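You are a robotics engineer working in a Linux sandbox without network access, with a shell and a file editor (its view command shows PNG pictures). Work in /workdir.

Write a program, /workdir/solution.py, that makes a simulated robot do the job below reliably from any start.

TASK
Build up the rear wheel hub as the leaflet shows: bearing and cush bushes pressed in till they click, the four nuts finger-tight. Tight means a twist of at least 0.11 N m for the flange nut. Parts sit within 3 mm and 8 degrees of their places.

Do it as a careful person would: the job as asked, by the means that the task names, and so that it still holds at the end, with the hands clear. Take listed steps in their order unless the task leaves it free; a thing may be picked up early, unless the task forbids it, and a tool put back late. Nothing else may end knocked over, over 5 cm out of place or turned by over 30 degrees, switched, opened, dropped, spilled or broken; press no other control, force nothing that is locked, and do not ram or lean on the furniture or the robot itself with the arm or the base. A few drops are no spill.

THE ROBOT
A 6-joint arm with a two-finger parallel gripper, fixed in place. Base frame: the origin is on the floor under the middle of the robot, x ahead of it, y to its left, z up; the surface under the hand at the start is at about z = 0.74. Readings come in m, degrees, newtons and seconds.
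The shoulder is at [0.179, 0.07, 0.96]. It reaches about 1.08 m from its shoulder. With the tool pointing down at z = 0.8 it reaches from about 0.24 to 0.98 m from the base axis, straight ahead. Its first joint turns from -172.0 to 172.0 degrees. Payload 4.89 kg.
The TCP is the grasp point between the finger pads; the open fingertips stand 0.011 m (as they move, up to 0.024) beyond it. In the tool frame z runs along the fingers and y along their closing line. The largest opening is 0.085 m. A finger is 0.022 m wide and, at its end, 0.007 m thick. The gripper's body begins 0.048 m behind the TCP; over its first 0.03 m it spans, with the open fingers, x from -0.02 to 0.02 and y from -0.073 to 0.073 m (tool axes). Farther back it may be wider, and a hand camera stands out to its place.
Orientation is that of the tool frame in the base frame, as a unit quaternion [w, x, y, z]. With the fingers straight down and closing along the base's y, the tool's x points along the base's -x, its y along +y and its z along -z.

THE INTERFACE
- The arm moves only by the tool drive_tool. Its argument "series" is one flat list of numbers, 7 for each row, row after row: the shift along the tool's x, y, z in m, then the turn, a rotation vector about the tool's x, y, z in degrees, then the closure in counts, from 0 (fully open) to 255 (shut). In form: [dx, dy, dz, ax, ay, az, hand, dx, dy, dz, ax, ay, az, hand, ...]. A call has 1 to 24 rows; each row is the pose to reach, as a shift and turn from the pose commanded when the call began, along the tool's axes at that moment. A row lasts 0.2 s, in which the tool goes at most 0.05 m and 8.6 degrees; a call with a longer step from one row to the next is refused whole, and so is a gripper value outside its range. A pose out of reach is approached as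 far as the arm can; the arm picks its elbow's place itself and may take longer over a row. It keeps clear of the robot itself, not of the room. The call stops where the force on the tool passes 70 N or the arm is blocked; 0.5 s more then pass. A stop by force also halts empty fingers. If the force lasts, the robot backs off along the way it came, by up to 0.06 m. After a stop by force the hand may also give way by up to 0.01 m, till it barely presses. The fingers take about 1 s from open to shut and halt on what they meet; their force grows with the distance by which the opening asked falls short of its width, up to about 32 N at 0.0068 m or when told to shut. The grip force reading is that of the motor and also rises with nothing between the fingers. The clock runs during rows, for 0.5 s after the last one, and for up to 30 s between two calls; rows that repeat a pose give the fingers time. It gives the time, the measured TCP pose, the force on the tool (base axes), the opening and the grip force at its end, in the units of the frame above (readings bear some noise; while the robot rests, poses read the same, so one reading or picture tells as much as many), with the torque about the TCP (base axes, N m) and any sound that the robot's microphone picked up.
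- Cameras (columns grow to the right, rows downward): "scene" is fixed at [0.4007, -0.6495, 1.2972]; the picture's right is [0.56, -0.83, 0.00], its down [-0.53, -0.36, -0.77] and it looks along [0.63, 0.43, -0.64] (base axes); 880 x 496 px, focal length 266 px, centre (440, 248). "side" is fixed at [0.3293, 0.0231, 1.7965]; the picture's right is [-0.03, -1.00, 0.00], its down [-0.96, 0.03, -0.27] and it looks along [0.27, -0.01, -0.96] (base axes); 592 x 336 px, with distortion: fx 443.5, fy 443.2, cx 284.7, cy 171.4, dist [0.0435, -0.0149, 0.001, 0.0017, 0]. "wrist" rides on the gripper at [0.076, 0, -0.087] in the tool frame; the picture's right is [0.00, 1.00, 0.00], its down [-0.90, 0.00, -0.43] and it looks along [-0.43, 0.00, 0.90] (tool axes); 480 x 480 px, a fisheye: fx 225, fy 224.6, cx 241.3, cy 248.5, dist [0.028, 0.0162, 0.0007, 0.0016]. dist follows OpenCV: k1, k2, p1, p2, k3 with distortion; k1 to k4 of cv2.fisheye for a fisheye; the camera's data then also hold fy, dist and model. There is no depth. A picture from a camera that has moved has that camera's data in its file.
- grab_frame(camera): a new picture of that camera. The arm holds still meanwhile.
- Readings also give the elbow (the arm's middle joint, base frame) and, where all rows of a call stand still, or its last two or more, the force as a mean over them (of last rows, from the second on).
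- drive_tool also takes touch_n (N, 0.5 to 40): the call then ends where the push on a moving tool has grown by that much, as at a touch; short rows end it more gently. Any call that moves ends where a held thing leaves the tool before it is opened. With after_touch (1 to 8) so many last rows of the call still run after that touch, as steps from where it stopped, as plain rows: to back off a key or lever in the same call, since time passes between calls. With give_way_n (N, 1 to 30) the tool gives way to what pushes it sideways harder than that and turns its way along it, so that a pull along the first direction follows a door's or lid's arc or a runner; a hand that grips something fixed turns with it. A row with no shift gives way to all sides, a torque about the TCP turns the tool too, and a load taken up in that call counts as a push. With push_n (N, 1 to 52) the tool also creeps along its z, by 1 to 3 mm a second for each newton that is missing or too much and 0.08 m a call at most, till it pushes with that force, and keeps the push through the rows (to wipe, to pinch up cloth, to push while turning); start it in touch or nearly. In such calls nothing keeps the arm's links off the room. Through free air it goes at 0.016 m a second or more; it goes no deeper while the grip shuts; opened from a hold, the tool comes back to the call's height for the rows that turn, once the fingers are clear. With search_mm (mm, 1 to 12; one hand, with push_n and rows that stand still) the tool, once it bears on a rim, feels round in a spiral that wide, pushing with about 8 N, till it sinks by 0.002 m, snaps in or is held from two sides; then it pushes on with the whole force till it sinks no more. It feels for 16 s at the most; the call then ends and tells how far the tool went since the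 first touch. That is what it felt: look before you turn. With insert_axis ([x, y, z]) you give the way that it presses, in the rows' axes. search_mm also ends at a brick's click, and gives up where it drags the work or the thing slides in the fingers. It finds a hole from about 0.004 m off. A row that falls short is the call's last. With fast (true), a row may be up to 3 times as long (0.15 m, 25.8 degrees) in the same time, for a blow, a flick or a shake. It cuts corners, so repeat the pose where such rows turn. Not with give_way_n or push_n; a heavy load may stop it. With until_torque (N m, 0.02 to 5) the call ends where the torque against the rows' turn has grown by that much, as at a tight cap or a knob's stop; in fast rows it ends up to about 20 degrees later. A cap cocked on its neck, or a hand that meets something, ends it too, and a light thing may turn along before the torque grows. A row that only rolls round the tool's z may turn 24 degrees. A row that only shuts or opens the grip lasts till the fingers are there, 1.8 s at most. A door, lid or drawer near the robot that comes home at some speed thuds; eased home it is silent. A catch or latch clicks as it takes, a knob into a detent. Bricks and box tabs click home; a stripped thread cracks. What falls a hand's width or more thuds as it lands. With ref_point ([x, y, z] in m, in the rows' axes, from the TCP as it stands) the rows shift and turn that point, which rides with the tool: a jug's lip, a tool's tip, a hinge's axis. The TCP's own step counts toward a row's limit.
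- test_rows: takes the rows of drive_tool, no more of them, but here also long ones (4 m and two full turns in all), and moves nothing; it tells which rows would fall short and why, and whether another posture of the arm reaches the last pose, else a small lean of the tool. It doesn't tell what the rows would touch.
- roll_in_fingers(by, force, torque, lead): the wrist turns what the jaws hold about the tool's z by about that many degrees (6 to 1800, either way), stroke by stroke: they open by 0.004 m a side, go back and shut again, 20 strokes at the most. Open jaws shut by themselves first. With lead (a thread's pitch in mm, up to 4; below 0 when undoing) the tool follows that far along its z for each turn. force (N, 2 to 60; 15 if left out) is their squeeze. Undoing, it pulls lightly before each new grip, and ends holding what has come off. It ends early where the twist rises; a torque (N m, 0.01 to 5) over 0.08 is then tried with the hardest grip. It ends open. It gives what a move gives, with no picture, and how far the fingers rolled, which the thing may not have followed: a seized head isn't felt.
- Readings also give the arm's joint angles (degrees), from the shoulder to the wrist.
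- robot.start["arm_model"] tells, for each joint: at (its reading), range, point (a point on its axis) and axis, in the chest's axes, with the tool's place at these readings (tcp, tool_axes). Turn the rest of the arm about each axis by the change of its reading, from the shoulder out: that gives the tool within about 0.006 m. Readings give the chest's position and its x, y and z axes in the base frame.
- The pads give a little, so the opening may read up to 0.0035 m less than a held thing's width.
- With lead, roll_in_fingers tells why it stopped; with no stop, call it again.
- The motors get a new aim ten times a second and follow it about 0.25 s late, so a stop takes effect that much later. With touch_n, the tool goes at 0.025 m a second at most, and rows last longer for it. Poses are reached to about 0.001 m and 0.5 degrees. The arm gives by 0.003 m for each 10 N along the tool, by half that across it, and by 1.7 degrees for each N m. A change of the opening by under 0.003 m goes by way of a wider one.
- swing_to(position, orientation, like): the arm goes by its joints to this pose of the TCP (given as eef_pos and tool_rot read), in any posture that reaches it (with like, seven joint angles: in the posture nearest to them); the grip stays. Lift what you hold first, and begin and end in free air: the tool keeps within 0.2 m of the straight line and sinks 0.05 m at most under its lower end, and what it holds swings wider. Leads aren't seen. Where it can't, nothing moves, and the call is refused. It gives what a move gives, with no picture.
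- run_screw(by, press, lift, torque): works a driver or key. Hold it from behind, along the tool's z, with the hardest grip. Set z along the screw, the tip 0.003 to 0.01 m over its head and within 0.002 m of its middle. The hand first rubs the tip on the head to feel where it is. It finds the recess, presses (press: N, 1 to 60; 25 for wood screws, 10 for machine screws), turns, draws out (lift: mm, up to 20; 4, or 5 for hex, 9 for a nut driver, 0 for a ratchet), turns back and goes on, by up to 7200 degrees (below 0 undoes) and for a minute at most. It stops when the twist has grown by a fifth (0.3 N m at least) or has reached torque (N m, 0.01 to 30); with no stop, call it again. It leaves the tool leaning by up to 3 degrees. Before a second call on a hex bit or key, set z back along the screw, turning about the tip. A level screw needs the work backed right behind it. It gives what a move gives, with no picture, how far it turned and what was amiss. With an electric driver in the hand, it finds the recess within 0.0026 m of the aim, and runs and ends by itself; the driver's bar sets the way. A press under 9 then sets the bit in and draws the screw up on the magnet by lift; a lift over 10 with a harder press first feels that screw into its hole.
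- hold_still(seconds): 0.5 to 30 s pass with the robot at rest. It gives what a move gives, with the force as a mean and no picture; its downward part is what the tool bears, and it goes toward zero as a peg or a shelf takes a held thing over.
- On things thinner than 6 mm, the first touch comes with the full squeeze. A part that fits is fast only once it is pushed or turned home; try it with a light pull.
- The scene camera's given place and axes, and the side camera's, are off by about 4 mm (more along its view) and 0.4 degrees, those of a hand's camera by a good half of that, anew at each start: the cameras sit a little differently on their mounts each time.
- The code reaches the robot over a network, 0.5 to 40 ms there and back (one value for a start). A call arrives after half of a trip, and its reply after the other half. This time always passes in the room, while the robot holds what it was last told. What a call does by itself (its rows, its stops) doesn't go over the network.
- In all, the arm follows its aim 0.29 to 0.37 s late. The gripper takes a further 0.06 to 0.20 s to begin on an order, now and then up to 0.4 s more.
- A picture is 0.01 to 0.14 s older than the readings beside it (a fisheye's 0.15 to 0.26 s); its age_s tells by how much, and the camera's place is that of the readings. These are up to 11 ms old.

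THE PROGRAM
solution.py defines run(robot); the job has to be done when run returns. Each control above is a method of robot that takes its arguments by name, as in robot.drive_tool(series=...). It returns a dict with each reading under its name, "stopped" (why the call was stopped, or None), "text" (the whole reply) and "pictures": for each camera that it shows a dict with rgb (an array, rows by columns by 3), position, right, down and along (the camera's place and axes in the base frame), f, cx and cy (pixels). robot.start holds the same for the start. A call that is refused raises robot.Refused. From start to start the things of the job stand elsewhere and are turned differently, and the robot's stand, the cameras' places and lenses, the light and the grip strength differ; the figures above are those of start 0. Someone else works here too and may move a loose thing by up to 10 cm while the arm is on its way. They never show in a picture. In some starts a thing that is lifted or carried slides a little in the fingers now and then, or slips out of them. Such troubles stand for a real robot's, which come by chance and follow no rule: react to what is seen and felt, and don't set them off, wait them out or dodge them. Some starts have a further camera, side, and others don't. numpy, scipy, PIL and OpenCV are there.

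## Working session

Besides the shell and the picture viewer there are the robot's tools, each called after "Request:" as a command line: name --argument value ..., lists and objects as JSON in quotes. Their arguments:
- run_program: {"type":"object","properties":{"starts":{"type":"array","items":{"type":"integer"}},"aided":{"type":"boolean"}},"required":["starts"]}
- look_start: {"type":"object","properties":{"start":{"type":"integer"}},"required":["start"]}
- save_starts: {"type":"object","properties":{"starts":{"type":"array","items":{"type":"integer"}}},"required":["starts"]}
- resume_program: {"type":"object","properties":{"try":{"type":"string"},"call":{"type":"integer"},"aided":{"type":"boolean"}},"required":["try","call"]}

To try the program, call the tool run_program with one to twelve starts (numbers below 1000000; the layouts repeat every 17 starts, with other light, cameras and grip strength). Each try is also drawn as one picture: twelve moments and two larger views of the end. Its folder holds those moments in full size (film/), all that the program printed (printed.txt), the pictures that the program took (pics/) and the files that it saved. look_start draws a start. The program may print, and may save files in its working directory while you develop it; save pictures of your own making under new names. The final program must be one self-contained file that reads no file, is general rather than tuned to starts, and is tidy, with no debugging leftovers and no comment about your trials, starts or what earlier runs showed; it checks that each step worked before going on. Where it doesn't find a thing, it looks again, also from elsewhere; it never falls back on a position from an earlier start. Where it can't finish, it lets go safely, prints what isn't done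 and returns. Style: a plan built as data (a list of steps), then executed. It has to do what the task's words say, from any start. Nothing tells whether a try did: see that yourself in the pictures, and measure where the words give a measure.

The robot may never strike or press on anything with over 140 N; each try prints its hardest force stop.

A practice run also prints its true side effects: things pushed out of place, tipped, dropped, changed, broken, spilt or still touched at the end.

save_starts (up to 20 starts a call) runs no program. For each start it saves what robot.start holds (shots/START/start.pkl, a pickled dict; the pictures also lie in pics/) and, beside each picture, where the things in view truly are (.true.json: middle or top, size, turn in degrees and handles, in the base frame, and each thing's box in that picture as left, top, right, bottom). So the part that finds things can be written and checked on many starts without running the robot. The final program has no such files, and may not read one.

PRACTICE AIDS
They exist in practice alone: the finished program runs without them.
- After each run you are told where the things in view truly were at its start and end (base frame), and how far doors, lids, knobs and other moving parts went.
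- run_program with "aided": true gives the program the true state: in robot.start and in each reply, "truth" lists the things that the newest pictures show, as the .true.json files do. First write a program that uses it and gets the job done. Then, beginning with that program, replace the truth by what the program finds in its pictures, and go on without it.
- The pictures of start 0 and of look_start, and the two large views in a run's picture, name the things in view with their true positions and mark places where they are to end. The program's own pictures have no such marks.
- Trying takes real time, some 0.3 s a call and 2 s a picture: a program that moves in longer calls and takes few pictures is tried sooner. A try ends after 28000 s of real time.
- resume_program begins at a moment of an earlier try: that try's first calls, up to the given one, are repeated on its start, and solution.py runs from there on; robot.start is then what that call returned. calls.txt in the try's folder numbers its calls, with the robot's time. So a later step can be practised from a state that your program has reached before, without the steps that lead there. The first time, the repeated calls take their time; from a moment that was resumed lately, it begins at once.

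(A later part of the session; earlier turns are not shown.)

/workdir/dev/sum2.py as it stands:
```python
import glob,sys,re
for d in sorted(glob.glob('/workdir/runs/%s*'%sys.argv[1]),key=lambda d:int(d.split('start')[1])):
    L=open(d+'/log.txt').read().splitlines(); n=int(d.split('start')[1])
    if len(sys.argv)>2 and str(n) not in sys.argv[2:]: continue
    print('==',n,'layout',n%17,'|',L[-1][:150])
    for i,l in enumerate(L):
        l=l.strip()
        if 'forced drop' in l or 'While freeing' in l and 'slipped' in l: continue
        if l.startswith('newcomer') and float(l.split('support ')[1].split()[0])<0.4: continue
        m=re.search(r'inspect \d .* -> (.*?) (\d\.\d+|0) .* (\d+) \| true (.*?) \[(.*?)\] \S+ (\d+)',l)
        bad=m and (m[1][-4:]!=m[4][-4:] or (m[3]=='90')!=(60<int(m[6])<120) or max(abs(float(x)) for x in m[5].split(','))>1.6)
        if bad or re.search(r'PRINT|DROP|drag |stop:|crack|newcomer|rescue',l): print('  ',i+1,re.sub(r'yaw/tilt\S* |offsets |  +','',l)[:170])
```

Request:
run_program --starts '[176,177,178,179,180,181,182,183,185,186,190,191]' --aided true

```text
start 176: the program ran to its end; ended at 1486 s after 784 calls; force stops 0; side effects: none; picture: runs/066_start176/film.png
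truly, at the start (base frame, m): distance tube middle [0.43, -0.427, 0.762], turned 36.0 degrees; sprocket carrier middle [0.362, -0.779, 0.761], turned -141.0 degrees; bright drive sprocket middle [0.544, -0.345, 0.757], turned -140.0 degrees; axle collar middle [0.566, -0.61, 0.75], turned -116.0 degrees; wheel bearing middle [0.231, -0.597, 0.746], turned 56.0 degrees; cush bush middle [0.465, -0.741, 0.752], turned -173.0 degrees; cush bush middle [0.099, -0.557, 0.752], turned -157.0 degrees; cush bush middle [0.247, -0.43, 0.752], turned 98.0 degrees; cush bush middle [0.337, -0.633, 0.752], turned 172.0 degrees; flange nut middle [0.741, -0.361, 0.746], turned -142.0 degrees; flange nut middle [0.58, -0.482, 0.746], turned -129.0 degrees; flange nut middle [0.555, -0.654, 0.746], turned 48.0 degrees; flange nut middle [0.341, -0.408, 0.746], turned 137.0 degrees; sprocket board middle [0.544, -0.345, 0.747], turned -140.0 degrees
truly, at the end (base frame, m): distance tube middle [0.453, -0.552, 0.793], turned 104.0 degrees; sprocket carrier middle [0.453, -0.552, 0.833], turned -136.0 degrees; bright drive sprocket middle [0.453, -0.552, 0.841], turned 134.0 degrees; axle collar middle [0.452, -0.551, 0.852], turned 1.0 degrees; wheel bearing middle [0.453, -0.552, 0.822], turned -12.0 degrees; cush bush middle [0.479, -0.525, 0.818], turned -164.0 degrees; cush bush middle [0.426, -0.578, 0.818], turned 134.0 degrees; cush bush middle [0.479, -0.578, 0.818], turned 44.0 degrees; cush bush middle [0.426, -0.525, 0.818], turned 11.0 degrees; flange nut middle [0.452, -0.595, 0.85], turned 91.0 degrees; flange nut middle [0.41, -0.551, 0.85], turned -162.0 degrees; flange nut middle [0.453, -0.509, 0.85], turned -95.0 degrees; flange nut middle [0.496, -0.552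, 0.85], turned -158.0 degrees; sprocket board middle [0.544, -0.345, 0.747], turned -140.0 degrees; hub leaflet middle [0.719, -0.676, 0.873], turned -134.0 degrees

start 177: the program ran to its end; ended at 1430 s after 770 calls; force stops 0; side effects: none; picture: runs/066_start177/film.png
truly, at the start (base frame, m): distance tube middle [0.365, -0.484, 0.762], turned 122.0 degrees; sprocket carrier middle [0.368, -0.754, 0.761], turned -144.0 degrees; bright drive sprocket middle [0.562, -0.356, 0.757], turned -126.0 degrees; axle collar middle [0.518, -0.666, 0.75], turned -165.0 degrees; wheel bearing middle [0.564, -0.59, 0.746], turned -36.0 degrees; cush bush middle [0.409, -0.414, 0.752], turned -28.0 degrees; cush bush middle [0.249, -0.842, 0.752], turned -161.0 degrees; cush bush middle [0.241, -0.777, 0.752], turned -122.0 degrees; cush bush middle [0.195, -0.85, 0.752], turned -114.0 degrees; flange nut middle [0.791, -0.347, 0.746], turned 40.0 degrees; flange nut middle [0.683, -0.51, 0.746], turned 46.0 degrees; flange nut middle [0.691, -0.28, 0.746], turned -52.0 degrees; flange nut middle [0.724, -0.335, 0.746], turned 14.0 degrees; indicator bulb middle [0.714, -0.042, 0.762], turned -135.0 degrees; indicator lens middle [0.795, -0.088, 0.765], turned -135.0 degrees; stop lamp bulb middle [0.753, -0.004, 0.765], turned -135.0 degrees
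truly, at the end (base frame, m): distance tube middle [0.452, -0.552, 0.793], turned -96.0 degrees; sprocket carrier middle [0.453, -0.552, 0.833], turned -136.0 degrees; bright drive sprocket middle [0.453, -0.552, 0.841], turned -136.0 degrees; axle collar middle [0.453, -0.552, 0.852], turned -106.0 degrees; wheel bearing middle [0.453, -0.552, 0.822], turned -35.0 degrees; cush bush middle [0.479, -0.578, 0.818], turned -92.0 degrees; cush bush middle [0.426, -0.525, 0.818], turned 135.0 degrees; cush bush middle [0.479, -0.525, 0.818], turned 179.0 degrees; cush bush middle [0.426, -0.578, 0.818], turned -179.0 degrees; flange nut middle [0.452, -0.595, 0.85], turned 106.0 degrees; flange nut middle [0.496, -0.552, 0.85], turned -52.0 degrees; flange nut middle [0.453, -0.509, 0.85], turned -14.0 degrees; flange nut middle [0.41, -0.551, 0.85], turned -149.0 degrees; sprocket board middle [0.562, -0.356, 0.747], turned -126.0 degrees; hub leaflet middle [0.707, -0.7, 0.873], turned -137.0 degrees

start 178: the program ran to its end; ended at 1780 s after 927 calls; force stops 0; side effects: none; picture: runs/066_start178/film.png
truly, at the start (base frame, m): distance tube middle [0.574, -0.674, 0.762], turned 161.0 degrees; sprocket carrier middle [0.428, -0.77, 0.761], turned -134.0 degrees; bright drive sprocket middle [0.638, -0.397, 0.757], turned -128.0 degrees; axle collar middle [0.408, -0.597, 0.75], turned -29.0 degrees; wheel bearing middle [0.395, -0.661, 0.746], turned 54.0 degrees; cush bush middle [0.23, -0.67, 0.752], turned -70.0 degrees; cush bush middle [0.296, -0.66, 0.752], turned -142.0 degrees; cush bush middle [0.302, -0.801, 0.752], turned 12.0 degrees; cush bush middle [0.313, -0.542, 0.752], turned -14.0 degrees; flange nut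 middle [0.757, -0.481, 0.746], turned 103.0 degrees; flange nut middle [0.495, -0.657, 0.746], turned -175.0 degrees; flange nut middle [0.663, -0.588, 0.746], turned 31.0 degrees; flange nut middle [0.771, -0.321, 0.746], turned -32.0 degrees
truly, at the end (base frame, m): distance tube middle [0.523, -0.552, 0.793], turned 78.0 degrees; sprocket carrier middle [0.523, -0.552, 0.833], turned -135.0 degrees; bright drive sprocket middle [0.523, -0.552, 0.841], turned -136.0 degrees; axle collar middle [0.523, -0.552, 0.852], turned -125.0 degrees; wheel bearing middle [0.523, -0.552, 0.822], turned 60.0 degrees; cush bush middle [0.497, -0.525, 0.818], turned -135.0 degrees; cush bush middle [0.549, -0.525, 0.818], turned -32.0 degrees; cush bush middle [0.497, -0.578, 0.818], turned -63.0 degrees; cush bush middle [0.549, -0.578, 0.818], turned -73.0 degrees; flange nut middle [0.48, -0.552, 0.85], turned 90.0 degrees; flange nut middle [0.566, -0.552, 0.85], turned -176.0 degrees; flange nut middle [0.523, -0.509, 0.85], turned -152.0 degrees; flange nut middle [0.523, -0.595, 0.85], turned -113.0 degrees; sprocket board middle [0.638, -0.397, 0.747], turned -128.0 degrees; hub leaflet middle [0.703, -0.753, 0.873], turned -131.0 degrees

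start 179: the program ran to its end; ended at 1771 s after 933 calls; force stops 0; side effects: none; picture: runs/066_start179/film.png
truly, at the start (base frame, m): distance tube middle [0.479, -0.356, 0.762], turned -106.0 degrees; sprocket carrier middle [0.736, -0.247, 0.761], turned -93.0 degrees; bright drive sprocket middle [0.545, 0.137, 0.757], turned -93.0 degrees; axle collar middle [0.808, -0.155, 0.75], turned -175.0 degrees; wheel bearing middle [0.503, -0.014, 0.746], turned 63.0 degrees; cush bush middle [0.589, -0.486, 0.752], turned 138.0 degrees; cush bush middle [0.642, -0.24, 0.752], turned 47.0 degrees; cush bush middle [0.678, -0.394, 0.752], turned -19.0 degrees; cush bush middle [0.815, -0.396, 0.752], turned -71.0 degrees; flange nut middle [0.716, 0.055, 0.746], turned -89.0 degrees; flange nut middle [0.807, -0.065, 0.746], turned 110.0 degrees; flange nut middle [0.7, 0.137, 0.746], turned -87.0 degrees; flange nut middle [0.5, -0.207, 0.746], turned 51.0 degrees; sprocket board middle [0.545, 0.137, 0.747], turned -93.0 degrees; hub leaflet middle [0.935, -0.083, 0.873], turned -90.0 degrees
truly, at the end (base frame, m): distance tube middle [0.66, -0.07, 0.793], turned -159.0 degrees; sprocket carrier middle [0.66, -0.07, 0.833], turned -1.0 degrees; bright drive sprocket middle [0.66, -0.069, 0.841], turned -91.0 degrees; axle collar middle [0.66, -0.07, 0.852], turned -179.0 degrees; wheel bearing middle [0.66, -0.07, 0.822], turned -4.0 degrees; cush bush middle [0.66, -0.107, 0.818], turned 72.0 degrees; cush bush middle [0.697, -0.07, 0.818], turned 44.0 degrees; cush bush middle [0.66, -0.033, 0.818], turned 76.0 degrees; cush bush middle [0.623, -0.07, 0.818], turned -132.0 degrees; flange nut middle [0.629, -0.1,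 0.85], turned -103.0 degrees; flange nut middle [0.691, -0.04, 0.85], turned 13.0 degrees; flange nut middle [0.69, -0.101, 0.85], turned -167.0 degrees; flange nut middle [0.63, -0.039, 0.85], turned -166.0 degrees; sprocket board middle [0.545, 0.137, 0.747], turned -93.0 degrees; hub leaflet middle [0.935, -0.083, 0.873], turned -90.0 degrees

start 180: the program ran to its end; ended at 1628 s after 852 calls; force stops 0; side effects: none; picture: runs/066_start180/film.png
truly, at the start (base frame, m): distance tube middle [0.519, -0.534, 0.762], turned 45.0 degrees; sprocket carrier middle [0.358, -0.861, 0.761], turned -120.0 degrees; bright drive sprocket middle [0.662, -0.496, 0.757], turned -135.0 degrees; axle collar middle [0.108, -0.867, 0.75], turned -174.0 degrees; wheel bearing middle [0.241, -0.736, 0.746], turned 20.0 degrees; cush bush middle [0.469, -0.787, 0.752], turned -83.0 degrees; cush bush middle [0.253, -0.65, 0.752], turned 136.0 degrees; cush bush middle [0.4, -0.503, 0.752], turned -43.0 degrees; cush bush middle [0.335, -0.701, 0.752], turned -165.0 degrees; flange nut middle [0.596, -0.668, 0.746], turned -128.0 degrees; flange nut middle [0.57, -0.713, 0.746], turned 29.0 degrees; flange nut middle [0.745, -0.585, 0.746], turned -107.0 degrees; flange nut middle [0.802, -0.655, 0.746], turned 100.0 degrees; sprocket board middle [0.662, -0.496, 0.747], turned -135.0 degrees
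truly, at the end (base frame, m):

start 181: the program ran to its end; ended at 1603 s after 845 calls; force stops 0; side effects: none; picture: runs/066_start181/film.png
truly, at the start (base frame, m): distance tube middle [0.746, 0.387, 0.762], turned -171.0 degrees; sprocket carrier middle [0.939, 0.215, 0.761], turned -50.0 degrees; bright drive sprocket middle [0.517, 0.397, 0.757], turned -34.0 degrees; axle collar middle [0.777, 0.243, 0.75], turned -64.0 degrees; wheel bearing middle [1.089, 0.239, 0.746], turned -37.0 degrees; cush bush middle [0.688, 0.092, 0.752], turned 174.0 degrees; cush bush middle [0.811, 0.068, 0.752], turned -157.0 degrees; cush bush middle [0.799, 0.417, 0.752], turned 126.0 degrees; cush bush middle [0.796, 0.345, 0.752], turned -89.0 degrees; flange nut middle [0.418, 0.492, 0.746], turned -19.0 degrees; flange nut middle [0.699, 0.74, 0.746], turned 118.0 degrees; flange nut middle [0.587, 0.671, 0.746], turned 7.0 degrees; flange nut middle [0.573, 0.226, 0.746], turned -38.0 degrees
truly, at the end (base frame, m): distance tube middle [0.693, 0.311, 0.793], turned -175.0 degrees; sprocket carrier middle [0.693, 0.311, 0.833], turned -46.0 degrees; bright drive sprocket middle [0.692, 0.311, 0.841], turned -45.0 degrees; axle collar middle [0.693, 0.311, 0.852], turned 108.0 degrees; wheel bearing middle [0.693, 0.311, 0.822], turned 163.0 degrees; cush bush middle [0.667, 0.285, 0.818], turned 108.0 degrees; cush bush middle [0.719, 0.285, 0.818], turned 136.0 degrees; cush bush middle [0.719, 0.337, 0.818], turned -162.0 degrees; cush bush middle [0.667, 0.337, 0.818], turned -91.0 degrees; flange nut middle [0.65, 0.312, 0.85], turned -103.0 degrees; flange nut middle [0.692, 0.268, 0.85], turned 104.0 degrees; flange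 nut middle [0.736, 0.311, 0.85], turned -61.0 degrees; flange nut middle [0.693, 0.354, 0.85], turned -63.0 degrees; sprocket board middle [0.517, 0.397, 0.747], turned -34.0 degrees; hub leaflet middle [0.941, 0.464, 0.873], turned -46.0 degrees

start 182: the program ran to its end; ended at 1460 s after 780 calls; force stops 0; side effects: none; picture: runs/066_start182/film.png
truly, at the start (base frame, m): distance tube middle [0.632, -0.072, 0.762], turned 117.0 degrees; sprocket carrier middle [0.847, -0.154, 0.761], turned 89.0 degrees; bright drive sprocket middle [0.701, 0.246, 0.757], turned -110.0 degrees; axle collar middle [0.938, 0.116, 0.75], turned -8.0 degrees; wheel bearing middle [0.912, -0.315, 0.746], turned 155.0 degrees; cush bush middle [0.842, -0.248, 0.752], turned 17.0 degrees; cush bush middle [0.758, -0.141, 0.752], turned -34.0 degrees; cush bush middle [0.73, -0.316, 0.752], turned 12.0 degrees; cush bush middle [0.762, -0.251, 0.752], turned 79.0 degrees; flange nut middle [0.948, 0.069, 0.746], turned -104.0 degrees; flange nut middle [0.94, 0.031, 0.746], turned 133.0 degrees; flange nut middle [0.872, 0.336, 0.746], turned 89.0 degrees; flange nut middle [0.65, 0.076, 0.746], turned 120.0 degrees; sprocket board middle [0.701, 0.246, 0.747], turned -110.0 degrees
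truly, at the end (base frame, m): distance tube middle [0.81, 0.03, 0.793], turned 5.0 degrees; sprocket carrier middle [0.81, 0.03, 0.833], turned 90.0 degrees; bright drive sprocket middle [0.809, 0.03, 0.841], turned 180.0 degrees; axle collar middle [0.81, 0.03, 0.852], turned -136.0 degrees; wheel bearing middle [0.81, 0.03, 0.822], turned 90.0 degrees; cush bush middle [0.81, 0.067, 0.818], turned -47.0 degrees; cush bush middle [0.847, 0.03, 0.818], turned -31.0 degrees; cush bush middle [0.81, -0.007, 0.818], turned -58.0 degrees; cush bush middle [0.773, 0.03, 0.818], turned 16.0 degrees; flange nut middle [0.779, 0.0, 0.85], turned -106.0 degrees; flange nut middle [0.841, 0.06, 0.85], turned 16.0 degrees; flange nut middle [0.84, -0.001, 0.85], turned 105.0 degrees; flange nut middle [0.78, 0.06, 0.85], turned 38.0 degrees; sprocket board middle [0.701, 0.246, 0.747], turned -110.0 degrees; hub leaflet middle [1.087, -0.035, 0.873], turned -87.0 degrees

start 183: the program ran to its end; ended at 1562 s after 824 calls; force stops 0; side effects: none; picture: runs/066_start183/film.png
truly, at the start (base frame, m): distance tube middle [0.622, -0.628, 0.762], turned 84.0 degrees; sprocket carrier middle [0.499, -0.703, 0.761], turned -106.0 degrees; bright drive sprocket middle [0.675, -0.343, 0.757], turned -135.0 degrees; axle collar middle [0.284, -0.663, 0.75], turned 164.0 degrees; wheel bearing middle [0.364, -0.448, 0.746], turned -80.0 degrees; cush bush middle [0.246, -0.72, 0.752], turned -76.0 degrees; cush bush middle [0.503, -0.858, 0.752], turned -30.0 degrees; cush bush middle [0.543, -0.38, 0.752], turned -50.0 degrees; cush bush middle [0.33, -0.497, 0.752], turned -138.0 degrees; flange nut middle [0.756, -0.433, 0.746], turned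 67.0 degrees; flange nut middle [0.854, -0.312, 0.746], turned -132.0 degrees; flange nut middle [0.717, -0.462, 0.746], turned 146.0 degrees; flange nut middle [0.387, -0.541, 0.746], turned -145.0 degrees; red-ringed bright gear middle [0.117, -0.817, 0.748], turned -135.0 degrees; yellow-ringed dark gear middle [0.06, -0.873, 0.748], turned -135.0 degrees
truly, at the end (base frame, m): distance tube middle [0.559, -0.517, 0.793], turned 74.0 degrees; sprocket carrier middle [0.559, -0.516, 0.833], turned -136.0 degrees; bright drive sprocket middle [0.559, -0.517, 0.841], turned -135.0 degrees; axle collar middle [0.559, -0.516, 0.852], turned 108.0 degrees; wheel bearing middle [0.559, -0.516, 0.822], turned 6.0 degrees; cush bush middle [0.532, -0.542, 0.818], turned -144.0 degrees; cush bush middle [0.532, -0.49, 0.818], turned -35.0 degrees; cush bush middle [0.585, -0.542, 0.818], turned -49.0 degrees; cush bush middle [0.585, -0.49, 0.818], turned 158.0 degrees; flange nut middle [0.559, -0.473, 0.85], turned 48.0 degrees; flange nut middle [0.558, -0.559, 0.85], turned 150.0 degrees; flange nut middle [0.516, -0.516, 0.85], turned 136.0 degrees; flange nut middle [0.602, -0.517, 0.85], turned 133.0 degrees; sprocket board middle [0.675, -0.343, 0.747], turned -135.0 degrees; hub leaflet middle [0.757, -0.715, 0.873], turned -135.0 degrees

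start 185: the program ran to its end; ended at 1824 s after 911 calls; force stops 0; side effects: none; picture: runs/066_start185/film.png
truly, at the start (base frame, m): distance tube middle [0.491, -0.617, 0.762], turned -48.0 degrees; sprocket carrier middle [0.44, -0.765, 0.761], turned -39.0 degrees; bright drive sprocket middle [0.74, -0.382, 0.757], turned -135.0 degrees; axle collar middle [0.632, -0.637, 0.75], turned -174.0 degrees; wheel bearing middle [0.38, -0.379, 0.746], turned 77.0 degrees; cush bush middle [0.294, -0.594, 0.752], turned -156.0 degrees; cush bush middle [0.297, -0.707, 0.752], turned -172.0 degrees; cush bush middle [0.364, -0.491, 0.752], turned 39.0 degrees; cush bush middle [0.437, -0.59, 0.752], turned -168.0 degrees; flange nut middle [0.663, -0.593, 0.746], turned -130.0 degrees; flange nut middle [0.898, -0.323, 0.746], turned 93.0 degrees; flange nut middle [0.849, -0.483, 0.746], turned 144.0 degrees; flange nut middle [0.678, -0.484, 0.746], turned 136.0 degrees
truly, at the end (base frame, m): distance tube middle [0.559, -0.516, 0.793], turned -105.0 degrees; sprocket carrier middle [0.558, -0.516, 0.833], turned -45.0 degrees; bright drive sprocket middle [0.559, -0.516, 0.841], turned -136.0 degrees; axle collar middle [0.558, -0.517, 0.852], turned 150.0 degrees; wheel bearing middle [0.559, -0.516, 0.822], turned 22.0 degrees; cush bush middle [0.585, -0.49, 0.818], turned 139.0 degrees; cush bush middle [0.532, -0.49, 0.818], turned 127.0 degrees; cush bush middle [0.532, -0.542, 0.818], turned 132.0 degrees; cush bush middle [0.585, -0.542, 0.818], turned 125.0 degrees; flange nut middle [0.515, -0.516, 0.85], turned 150.0 degrees; flange nut middle [0.558, -0.559, 0.85], turned 91.0 degrees; flange nut middle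 [0.559, -0.473, 0.85], turned 151.0 degrees; flange nut middle [0.601, -0.516, 0.85], turned -30.0 degrees; sprocket board middle [0.74, -0.382, 0.747], turned -135.0 degrees; hub leaflet middle [0.739, -0.727, 0.873], turned -135.0 degrees

start 186: the program ran to its end; ended at 1574 s after 849 calls; force stops 0; side effects: none; picture: runs/066_start186/film.png
truly, at the start (base frame, m): distance tube middle [0.63, 0.297, 0.762], turned -113.0 degrees; sprocket carrier middle [0.799, 0.335, 0.761], turned 161.0 degrees; bright drive sprocket middle [0.249, 0.52, 0.757], turned -18.0 degrees; axle collar middle [0.559, 0.271, 0.75], turned 174.0 degrees; wheel bearing middle [0.578, 0.346, 0.746], turned 106.0 degrees; cush bush middle [0.664, 0.128, 0.752], turned -107.0 degrees; cush bush middle [0.661, 0.424, 0.752], turned -53.0 degrees; cush bush middle [0.476, 0.237, 0.752], turned -18.0 degrees; cush bush middle [0.662, 0.364, 0.752], turned 145.0 degrees; flange nut middle [0.353, 0.392, 0.746], turned 101.0 degrees; flange nut middle [0.483, 0.633, 0.746], turned -75.0 degrees; flange nut middle [0.63, 0.459, 0.746], turned 37.0 degrees; flange nut middle [0.542, 0.541, 0.746], turned -132.0 degrees; sprocket board middle [0.249, 0.52, 0.747], turned -18.0 degrees; indicator bulb middle [-0.028, 0.714, 0.762], turned -45.0 degrees
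truly, at the end (base frame, m): distance tube middle [0.481, 0.453, 0.793], turned 167.0 degrees; sprocket carrier middle [0.481, 0.453, 0.833], turned 134.0 degrees; bright drive sprocket middle [0.481, 0.453, 0.841], turned -46.0 degrees; axle collar middle [0.48, 0.453, 0.852], turned -17.0 degrees; wheel bearing middle [0.481, 0.453, 0.822], turned 44.0 degrees; cush bush middle [0.507, 0.426, 0.818], turned -171.0 degrees; cush bush middle [0.507, 0.479, 0.818], turned -120.0 degrees; cush bush middle [0.455, 0.479, 0.818], turned -75.0 degrees; cush bush middle [0.455, 0.426, 0.818], turned 8.0 degrees; flange nut middle [0.48, 0.41, 0.85], turned 62.0 degrees; flange nut middle [0.524, 0.452, 0.85], turned -96.0 degrees; flange nut middle [0.438, 0.453, 0.85], turned 0.0 degrees; flange nut middle [0.481, 0.496, 0.85], turned 124.0 degrees; sprocket board middle [0.249, 0.52, 0.747], turned -18.0 degrees; hub leaflet middle [0.632, 0.69, 0.873], turned -40.0 degrees

start 190: the program ran to its end; ended at 1685 s after 869 calls; force stops 0; side effects: none; picture: runs/066_start190/film.png
truly, at the start (base frame, m): distance tube middle [0.437, -0.33, 0.762], turned 15.0 degrees; sprocket carrier middle [0.427, -0.629, 0.761], turned -111.0 degrees; bright drive sprocket middle [0.661, -0.298, 0.757], turned -136.0 degrees; axle collar middle [0.284, -0.554, 0.75], turned -64.0 degrees; wheel bearing middle [0.391, -0.418, 0.746], turned -87.0 degrees; cush bush middle [0.387, -0.311, 0.752], turned -8.0 degrees; cush bush middle [0.308, -0.728, 0.752], turned 7.0 degrees; cush bush middle [0.59, -0.565, 0.752], turned -142.0 degrees; cush bush middle [0.22, -0.433, 0.752], turned 138.0 degrees; flange nut middle [0.889, -0.432, 0.746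], turned 147.0 degrees; flange nut middle [0.921, -0.308, 0.746], turned 25.0 degrees; flange nut middle [0.66, -0.486, 0.746], turned -21.0 degrees; flange nut middle [0.543, -0.341, 0.746], turned 56.0 degrees; sprocket board middle [0.661, -0.298, 0.747], turned -136.0 degrees
truly, at the end (base frame, m): distance tube middle [0.523, -0.481, 0.793], turned -68.0 degrees; sprocket carrier middle [0.523, -0.481, 0.833], turned -45.0 degrees; bright drive sprocket middle [0.524, -0.481, 0.841], turned -135.0 degrees; axle collar middle [0.523, -0.48, 0.852], turned -130.0 degrees; wheel bearing middle [0.523, -0.481, 0.822], turned -83.0 degrees; cush bush middle [0.497, -0.507, 0.818], turned 91.0 degrees; cush bush middle [0.549, -0.455, 0.818], turned -120.0 degrees; cush bush middle [0.497, -0.455, 0.818], turned 71.0 degrees; flange nut middle [0.523, -0.438, 0.85], turned 149.0 degrees; flange nut middle [0.523, -0.524, 0.85], turned 92.0 degrees; flange nut middle [0.566, -0.481, 0.85], turned -32.0 degrees; flange nut middle [0.48, -0.481, 0.85], turned 154.0 degrees; sprocket board middle [0.661, -0.298, 0.747], turned -136.0 degrees; hub leaflet middle [0.738, -0.668, 0.873], turned -137.0 degrees

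start 191: the program ran to its end; ended at 2266 s after 1158 calls; force stops 0; side effects: none; picture: runs/066_start191/film.png
truly, at the start (base frame, m): distance tube middle [0.28, -0.616, 0.762], turned -9.0 degrees; sprocket carrier middle [0.238, -0.731, 0.761], turned -110.0 degrees; bright drive sprocket middle [0.545, -0.441, 0.757], turned -127.0 degrees; axle collar middle [0.029, -0.604, 0.75], turned -44.0 degrees; wheel bearing middle [0.126, -0.824, 0.746], turned -142.0 degrees; cush bush middle [0.338, -0.684, 0.752], turned -79.0 degrees; cush bush middle [0.29, -0.847, 0.752], turned -152.0 degrees; cush bush middle [0.487, -0.703, 0.752], turned 100.0 degrees; cush bush middle [0.163, -0.632, 0.752], turned -5.0 degrees; flange nut middle [0.801, -0.502, 0.746], turned 8.0 degrees; flange nut middle [0.72, -0.395, 0.746], turned -142.0 degrees; flange nut middle [0.295, -0.535, 0.746], turned -178.0 degrees; flange nut middle [0.427, -0.726, 0.746], turned -58.0 degrees; sprocket board middle [0.545, -0.441, 0.747], turned -127.0 degrees
truly, at the end (base frame, m): distance tube middle [0.417, -0.587, 0.793], turned -72.0 degrees; sprocket carrier middle [0.417, -0.587, 0.833], turned 135.0 degrees; bright drive sprocket middle [0.418, -0.587, 0.841], turned -45.0 degrees; axle collar middle [0.418, -0.587, 0.852], turned -109.0 degrees; wheel bearing middle [0.417, -0.587, 0.822], turned -67.0 degrees; cush bush middle [0.443, -0.561, 0.818], turned 177.0 degrees; cush bush middle [0.391, -0.613, 0.818], turned -74.0 degrees; cush bush middle [0.443, -0.613, 0.818], turned 179.0 degrees; cush bush middle [0.391, -0.561, 0.818], turned -152.0 degrees; flange nut middle [0.418, -0.544, 0.85], turned -62.0 degrees; flange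 nut middle [0.417, -0.63, 0.85], turned 152.0 degrees; flange nut middle [0.46, -0.587, 0.85], turned -172.0 degrees; flange nut middle [0.374, -0.587, 0.85], turned 90.0 degrees; sprocket board middle [0.545, -0.441, 0.747], turned -127.0 degrees; hub leaflet middle [0.648, -0.732, 0.873], turned -133.0 degrees
```

```bash
cd /workdir; cp dev/final_a.py solution.py; for d in runs/066*; do echo "$d drops $(grep -c DROP $d/log.txt) troubles $(grep -c PRINT $d/log.txt) | $(grep -h 'Stopped at\|Not sure' $d/log.txt | cut -c1-90) $(tail -1 $d/log.txt | cut -c1-110)"; done
```

```text
runs/066_start176 drops 3 troubles 6 |   1486 #783 end clicks 5 []
runs/066_start177 drops 2 troubles 5 |   1430 #769 end clicks 5 []
runs/066_start178 drops 4 troubles 10 |   1780 #926 end clicks 5 []
runs/066_start179 drops 5 troubles 10 |   1771 #932 end clicks 5 []
runs/066_start180 drops 5 troubles 11 |   1628 #851 end clicks 5 []
runs/066_start181 drops 5 troubles 10 |   1603 #844 end clicks 5 [('bush', [0.719, 0.337, 0.818], 180)]
runs/066_start182 drops 3 troubles 6 |   1460 #779 end clicks 5 [('tube', [0.81, 0.03, 0.793], 180), ('llar', [0.81, 0.03, 0.852], 180)]
runs/066_start183 drops 4 troubles 8 |   1562 #823 end clicks 5 []
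runs/066_start185 drops 4 troubles 10 |   1824 #910 end clicks 5 []
runs/066_start186 drops 4 troubles 8 |   1574 #848 end clicks 5 [('llar', [0.48, 0.453, 0.852], 180), ('bush', [0.455, 0.426, 0.818], 180)]
runs/066_start190 drops 5 troubles 10 |   1685 #868 end clicks 5 [('ring', [0.523, -0.481, 0.822], 180), ('bush', [0.549, -0.455, 0.818], 180)]
runs/066_start191 drops 7 troubles 31 |   2266 #1157 end clicks 5 []
```

```bash
cd /workdir && ls && ls src dev && cat dev/build.sh && wc -l src/* && python3 dev/sum2.py 066 191 | head -80
```

```text
dev
log.txt
pics
runs
shots
show_start.py
solution.py
src
start0
v
dev:
base.py
base2.py
build.sh
collect.py
drops.py
ds.py
ed.py
final_a.py
fix0.npy
fix0b.npy
insp.py
io_.py
last.sh
log.py
m1.py
m2.py
pp.py
rep.py
res.py
sheet.py
shots.py
src_v1
src_v2
src_v3
src_v4
src_v5
src_v6
src_v7
src_v8
src_v9
sum.py
sum2.py
t1.py
t10.py
t11.py
t12.py
t13.py
t14.py
t15.py
t16.py
t17.py
t18.py
t19.py
t2.py
t20.py
t21.py
t22.py
t23.py
t24.py
t25.py
t26.py
t27.py
t28.py
t29.py
t3.py
t30.py
t31.py
t32.py
t33.py
t34.py
t35.py
t4.py
t40.py
t41.py
t42.py
t43.py
t44.py
t5.py
t6.py
t7.py
t8.py
t9.py
vis0.py
x.py
x1.py
x10.py
x11.py
x2.py
x3.py
x4.py
x5.py
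x6.py
x7.py
x8.py
x9.py
x_res.py

src:
a_head.py
b_shapes.py
c_view.py
d_arm.py
e_hub.py
f_bench.py
f_stray.py
g_job.py
h_steps.py
#!/bin/bash
cd /workdir
if [ "$1" = final ]; then cat src/[a-z]_*.py | grep -v '^ *LOG(' > solution.py; else cat src/[a-z]_*.py dev/log.py $1 > solution.py; fi
python3 -c "import solution" && wc -l solution.py
   48 src/a_head.py
  183 src/b_shapes.py
  200 src/c_view.py
  141 src/d_arm.py
  100 src/e_hub.py
  260 src/f_bench.py
   68 src/f_stray.py
  497 src/g_job.py
  281 src/h_steps.py
 1778 total
== 191 layout 4 |  2266 #1157 end clicks 5 []
   13 DROP bearing [-32.6, -299.9] height 86.2
   30 DROP cush bush [35.2, 0.7] height 136.4
   36 newcomer cush bush [38.3, -1.3] 98.0 lean 64 support 2.38 | true cush bush [-1.5, 1.1, 3.1] 41
   39 339 #195 rescue [-39.0.0.] opening 0.034 short [0.3, -0.4, -6.2]
   52 DROP cush bush [0.2, 38.1] height 136.9
   58 newcomer cush bush [-4.0, 31.0] 94.4 lean 90 support 2.51 | true cush bush [-4.6, 0.8, -1.5] 39
   60 522 #285 rescue [-7.0.0.] opening 0.041 short [-0.6, 0.1, -5.8]
   75 DROP cush bush [-37.5, 0.2] height 136.3
   81 newcomer cush bush [-39.0, -5.5] 93.3 lean 33 support 2.72 | true cush bush [-3.3, 0.6, -1.6] 41
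   83 734 #389 rescue [-221.0.0.] opening 0.033 short [-0.0, 0.0, -6.0]
   94 844 #442 inspect 2 cush bush -> cush bush 0.0 21 0 0 at [ 0.2897 -0.8481] turn 0.0 0 | true cush bush [-76.3, -15.1] -161.0 0
   95 PRINT cush bush 4: the cush bush is not where it was seen
   111 DROP sprocket carrier [-0.4, 0.9] height 154.8
   117 newcomer sprocket carrier [4.6, -182.0] 16.7 lean 3 support 1.57 | true sprocket carrier [0.3, -1.3, -4.3] 180
   120 1015 #533 drag Pose(place=array([ 0.292 , -0.7198,0.7886]), yaw=-7.87941150080492, tilt=9.400607950331846e-16, cant=-14.999999999999998) [-0.0676 -0.01810.] [-0.-0.0001 -
   135 DROP sprocket [-6.0, 111.2] height 151.2
   141 newcomer sprocket [-10.0, 142.7] 20.9 lean 4 support 0.66 | true bright drive sprocket [-3.2, -1.7, 2.9] 4
   182 DROP flange nut [48.5, -66.8] height 153.8
   188 newcomer flange nut [145.3, -91.0] 8.1 lean 89 support 1.43 | true flange nut [1.1, -1.0, 0.1] 103
   193 PRINT cramped [-105.8, -4.2, 0.0, 139.6, 142.8, 50.9, -78.5] [ 0.2354 -0.43130.931 ] [-24.655439.7346-0.0529]
   194 PRINT cramped [-105.9, -4.3, 0.0, 139.2, 141.5, 51.6, -79.7] [ 0.2325 -0.4310.9299] [-23.930438.8177-0.1337]
   195 PRINT flange nut 2: the arm fell short
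   197 PRINT cramped [-105.9, -4.3, 0.0, 139.1, 141.4, 51.6, -79.7] [ 0.2325 -0.43110.93] [-23.930438.8177-0.1337]
   201 PRINT cramped [-105.6, -3.8, 0.0, 140.1, 144.1, 50.7, 101.9] [ 0.2374 -0.43140.9293] [-204.5465-39.94670.4238]
   202 PRINT cramped [-105.9, -5.6, 0.0, 138.8, 139.5, 53.8, 101.0] [ 0.2266 -0.42680.9313] [-204.944-36.6933-0.3683]
   203 PRINT flange nut 2: the arm fell short
   205 PRINT cramped [-105.9, -5.6, 0.0, 138.8, 139.5, 53.8, 101.0] [ 0.2266 -0.42670.9312] [-204.944-36.6933-0.3683]
   209 PRINT cramped [-106.8, -5.1, 0.0, 142.9, 148.5, 49.4, -74.3] [ 0.2358 -0.42640.9303] [-28.360541.7565-0.3361]
   210 PRINT cramped [-106.5, -5.4, 0.0, 142.6, 147.6, 50.4, -74.3] [ 0.2349 -0.42570.9301] [-28.259140.7548-0.3753]
   211 PRINT flange nut 2: the arm fell short
   213 PRINT cramped [-106.5, -5.4, 0.0, 142.5, 147.6, 50.4, -74.3] [ 0.2349 -0.42570.9301] [-28.310340.7287-0.2378]
   217 PRINT cramped [-106.0, -4.5, 0.0, 141.2, 146.1, 50.4, 104.2] [ 0.2368 -0.42970.9306] [-206.6313-40.4620.2942]
   218 PRINT cramped [-106.2, -5.7, 0.0, 140.2, 141.9, 52.9, 102.4] [ 0.2277 -0.42520.9295] [-206.3186-37.6894-0.194 ]
   219 PRINT flange nut 2: the arm fell short
   221 PRINT cramped [-106.2, -5.7, 0.0, 140.3, 142.0, 52.9, 102.5] [ 0.228-0.4250.9293] [-206.3186-37.6894-0.194 ]
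   225 1713 #883 rescue [-133.0.0.] opening 0.027 short [0.1, -0.5, -6.1]
```

```bash
cd /workdir && ls runs | tail -15; d=$(ls -d runs/066*191*); sed -n 180,260p $d/log.txt 2>/dev/null | cut -c1-260 || ls $d
```

```text
063_start175
064_start175
065_start175
066_start176
066_start177
066_start178
066_start179
066_start180
066_start181
066_start182
066_start183
066_start185
066_start186
066_start190
066_start191
 1405 #736 took flange nut opening 0.0128 foot [-0.0, -0.0, 23.1] 0.0 off [-0.0, 0.1, -0.6] yaw/tilt -39.57 0
      FORCED
      DROP flange nut offsets [48.5, -66.8] height 153.8
PRINT flange nut 2: a move was cut short: forced drop
 1412 #741 trouble clicks 5 [(' nut', [0.455, -0.753, 0.748], 103)]
PRINT While freeing the hand: the flange nut has slipped out of the fingers
       sprocket 0.27
 1450 #767 survey hub [ 0.4173 -0.587   0.8281] -44.84 llar ring ring  nut  nut  nut  nut
       newcomer flange nut [145.3, -91.0] 8.1 lean 89 support 1.43 | true flange nut [1.1, -1.0, 0.1] 103
       newcomer flange nut [-317.6, 189.8] 23.0 lean 67 support 0.0
 1472 #772 inspect 2 flange nut -> flange nut 1.0 yaw/tilt -47 0 0 at [ 0.4557 -0.7533] turn 146.45 90 | true flange nut [0.7, -0.3] 146.0 103
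 1478 #776 took flange nut opening 0.0176 foot [-6.4, 0.0, 18.4] 90.0 off [-0.2, -0.2, 0.1] yaw/tilt -33.55 0
 1503 #786 inspect 2 flange nut -> flange nut 0.87 yaw/tilt -28 0 0 at [ 0.2818 -0.452 ] turn -24.19 90 | true flange nut [-0.2, -1.0] -27.0 103
       PRINT cramped [-105.8, -4.2, 0.0, 139.6, 142.8, 50.9, -78.5] [ 0.2354 -0.4313  0.931 ] [-24.6554  39.7346  -0.0529]
       PRINT cramped [-105.9, -4.3, 0.0, 139.2, 141.5, 51.6, -79.7] [ 0.2325 -0.431   0.9299] [-23.9304  38.8177  -0.1337]
PRINT flange nut 2: the arm fell short
 1510 #788 trouble clicks 5 [(' nut', [0.282, -0.451, 0.748], 103)]
       PRINT cramped [-105.9, -4.3, 0.0, 139.1, 141.4, 51.6, -79.7] [ 0.2325 -0.4311  0.93  ] [-23.9304  38.8177  -0.1337]
       sprocket 0.24
 1534 #805 survey hub [ 0.4173 -0.587   0.8281] -44.84 llar  nut_ ring ring  nut  nut llar
 1550 #809 inspect 2 flange nut -> flange nut 0.95 yaw/tilt -204 0 0 at [ 0.2817 -0.4515] turn -24.78 90 | true flange nut [-0.3, -0.5] -27.0 103
       PRINT cramped [-105.6, -3.8, 0.0, 140.1, 144.1, 50.7, 101.9] [ 0.2374 -0.4314  0.9293] [-204.5465  -39.9467    0.4238]
       PRINT cramped [-105.9, -5.6, 0.0, 138.8, 139.5, 53.8, 101.0] [ 0.2266 -0.4268  0.9313] [-204.944   -36.6933   -0.3683]
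PRINT flange nut 2: the arm fell short
 1557 #811 trouble clicks 5 [(' nut', [0.282, -0.451, 0.748], 103)]
       PRINT cramped [-105.9, -5.6, 0.0, 138.8, 139.5, 53.8, 101.0] [ 0.2266 -0.4267  0.9312] [-204.944   -36.6933   -0.3683]
       sprocket 0.22
 1585 #829 survey hub [ 0.4173 -0.587   0.8281] -44.84 llar  nut_ ring ring  nut bush llar
 1601 #833 inspect 2 flange nut -> flange nut 0.83 yaw/tilt -25 0 0 at [ 0.282  -0.4519] turn 331.52 90 | true flange nut [-0.0, -0.9] -27.0 103
       PRINT cramped [-106.8, -5.1, 0.0, 142.9, 148.5, 49.4, -74.3] [ 0.2358 -0.4264  0.9303] [-28.3605  41.7565  -0.3361]
       PRINT cramped [-106.5, -5.4, 0.0, 142.6, 147.6, 50.4, -74.3] [ 0.2349 -0.4257  0.9301] [-28.2591  40.7548  -0.3753]
PRINT flange nut 2: the arm fell short
 1609 #835 trouble clicks 5 [(' nut', [0.282, -0.451, 0.748], 103)]
       PRINT cramped [-106.5, -5.4, 0.0, 142.5, 147.6, 50.4, -74.3] [ 0.2349 -0.4257  0.9301] [-28.3103  40.7287  -0.2378]
       sprocket 0.27
 1634 #852 survey hub [ 0.4173 -0.587   0.8281] -44.84 llar  nut_ ring ring  nut llar  nut
 1651 #856 inspect 2 flange nut -> flange nut 0.93 yaw/tilt -208 0 0 at [ 0.2818 -0.4519] turn -26.27 90 | true flange nut [-0.2, -0.9] -27.0 103
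       PRINT cramped [-106.0, -4.5, 0.0, 141.2, 146.1, 50.4, 104.2] [ 0.2368 -0.4297  0.9306] [-206.6313  -40.462     0.2942]
       PRINT cramped [-106.2, -5.7, 0.0, 140.2, 141.9, 52.9, 102.4] [ 0.2277 -0.4252  0.9295] [-206.3186  -37.6894   -0.194 ]
PRINT flange nut 2: the arm fell short
 1658 #858 trouble clicks 5 [(' nut', [0.282, -0.451, 0.748], 103)]
       PRINT cramped [-106.2, -5.7, 0.0, 140.3, 142.0, 52.9, 102.5] [ 0.228  -0.425   0.9293] [-206.3186  -37.6894   -0.194 ]
       sprocket 0.24
 1686 #876 survey hub [ 0.4173 -0.587   0.8281] -44.84 llar  nut_ ring ring  nut  nut
 1705 #880 inspect 2 flange nut -> flange nut 0.93 yaw/tilt -133 0 0 at [ 0.282 -0.452] turn -26.04 90 | true flange nut [0.0, -1.0] -27.0 103
 1713 #883 rescue yaw/tilt/cant [-133.    0.    0.] opening 0.027 short [0.1, -0.5, -6.1]
       sprocket 0.24
 1752 #903 survey hub [ 0.4173 -0.587   0.8281] -44.84 llar  nut ring ring  nut  nut
 1770 #907 inspect 2 flange nut -> flange nut 0.92 yaw/tilt -134 0 0 at [ 0.2808 -0.4532] turn 34.98 90 | true flange nut [-0.2, -1.2] 111.0 94
 1784 #913 took flange nut opening 0.0133 foot [-0.1, -0.0, 24.1] -48.0 off [-0.7, 0.1, -0.2] yaw/tilt 34.98 42
 1809 #924 inspect 2 flange nut -> flange nut 1.0 yaw/tilt -102 0 0 at [ 0.2819 -0.4508] turn 0.0 0 | true flange nut [-0.1, -0.8] 49.0 0
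 1814 #928 took flange nut opening 0.0126 foot [-0.1, -0.0, 23.8] 0.0 off [0.2, 0.1, 0.1] yaw/tilt -101.98 0
 1818 #931 slide 0.0001 true [1.0, 0.2, -0.4] tilt 0
 1818 #931 inhand opening 0.0126 true-thought [1.0, 0.2, -0.4] turn -0.0 tilt 0
 1822 #933 lowered flange nut 2 reached 23.6 off [0.5, 0.0] F [-0.8, 0.8, -0.5]
       centre [-0.  -0.3  0.4]
       spun 1821.5 [-0.5, -0.3, 0.5] [-0.05, 0.01, 0.0] 0.0128
       centre [ 0.3  0.  -0.3]
       spun 1521.5 [-0.6, -0.4, 0.5] [0.0, 0.02, 0.02] 0.0131
       centre [-0.2  0.2 -0.2]
       spun 1221.3 [-1.1, -0.1, 0.0] [0.03, 0.0, 0.04] 0.0134
       centre [ 0.4  0.3 -0. ]
       spun 921.5 [0.7, 0.7, -0.7] [-0.01, -0.01, 0.01] 0.0126
       centre [-0.1  0.3  0. ]
       spun 621.5 [-0.4, 0.9, -0.3] [0.01, -0.04, 0.01] 0.0132
       centre [-0.   0.2  0.2]
       spun 321.3 [0.9, -0.4, 0.7] [0.05, 0.01, 0.0] 0.0131
       centre [0.1 0.  0.1]
       spun 21.0 [1.1, 0.4, 0.1] [0.04, -0.03, 0.03] 0.0127
       centre [ 0.6 -0.2  0.4]
       centre [-0.7 -0.1 -0.7]
       centre [-0.5 -0.1 -0.5]
       twist -125.4 [0.2, -0.9, -0.8] 0.03 0.0129 
       twist -110.3 [2.4, 2.1, 0.0] 0.0 0.0129 
       twist -95.4 [0.7, -0.6, -0.1] 0.02 0.0129 
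       twist -80.6 [-1.2, -0.1, -0.5] 0.08 0.0132 
       twist -69.6 [0.0, 1.1, 0.4] 0.26 0.0132 STOP
 1948 #994 inspect 2 axle collar -> axle collar 0.92 yaw/tilt 21 0 0 at [ 0.0286 -0.6044] turn 0.0 0 | true axle collar [-0.4, -0.4] -44.0 0
 1962 #1000 inspect 2 flange nut -> flange nut 0.97 yaw/tilt 12 0 0 at [ 0.8016 -0.5019] turn 0.0 0 | true flange nut [0.6, 0.1] 8.0 0
 1967 #1004 took flange nut opening 0.0149 foot [0.6, 0.0, 23.3] 0.0 off [0.6, 0.1, -0.4] yaw/tilt 11.95 0
 1973 #1007 slide -0.0004 true [-0.0, -0.2, 0.5] tilt 0
```

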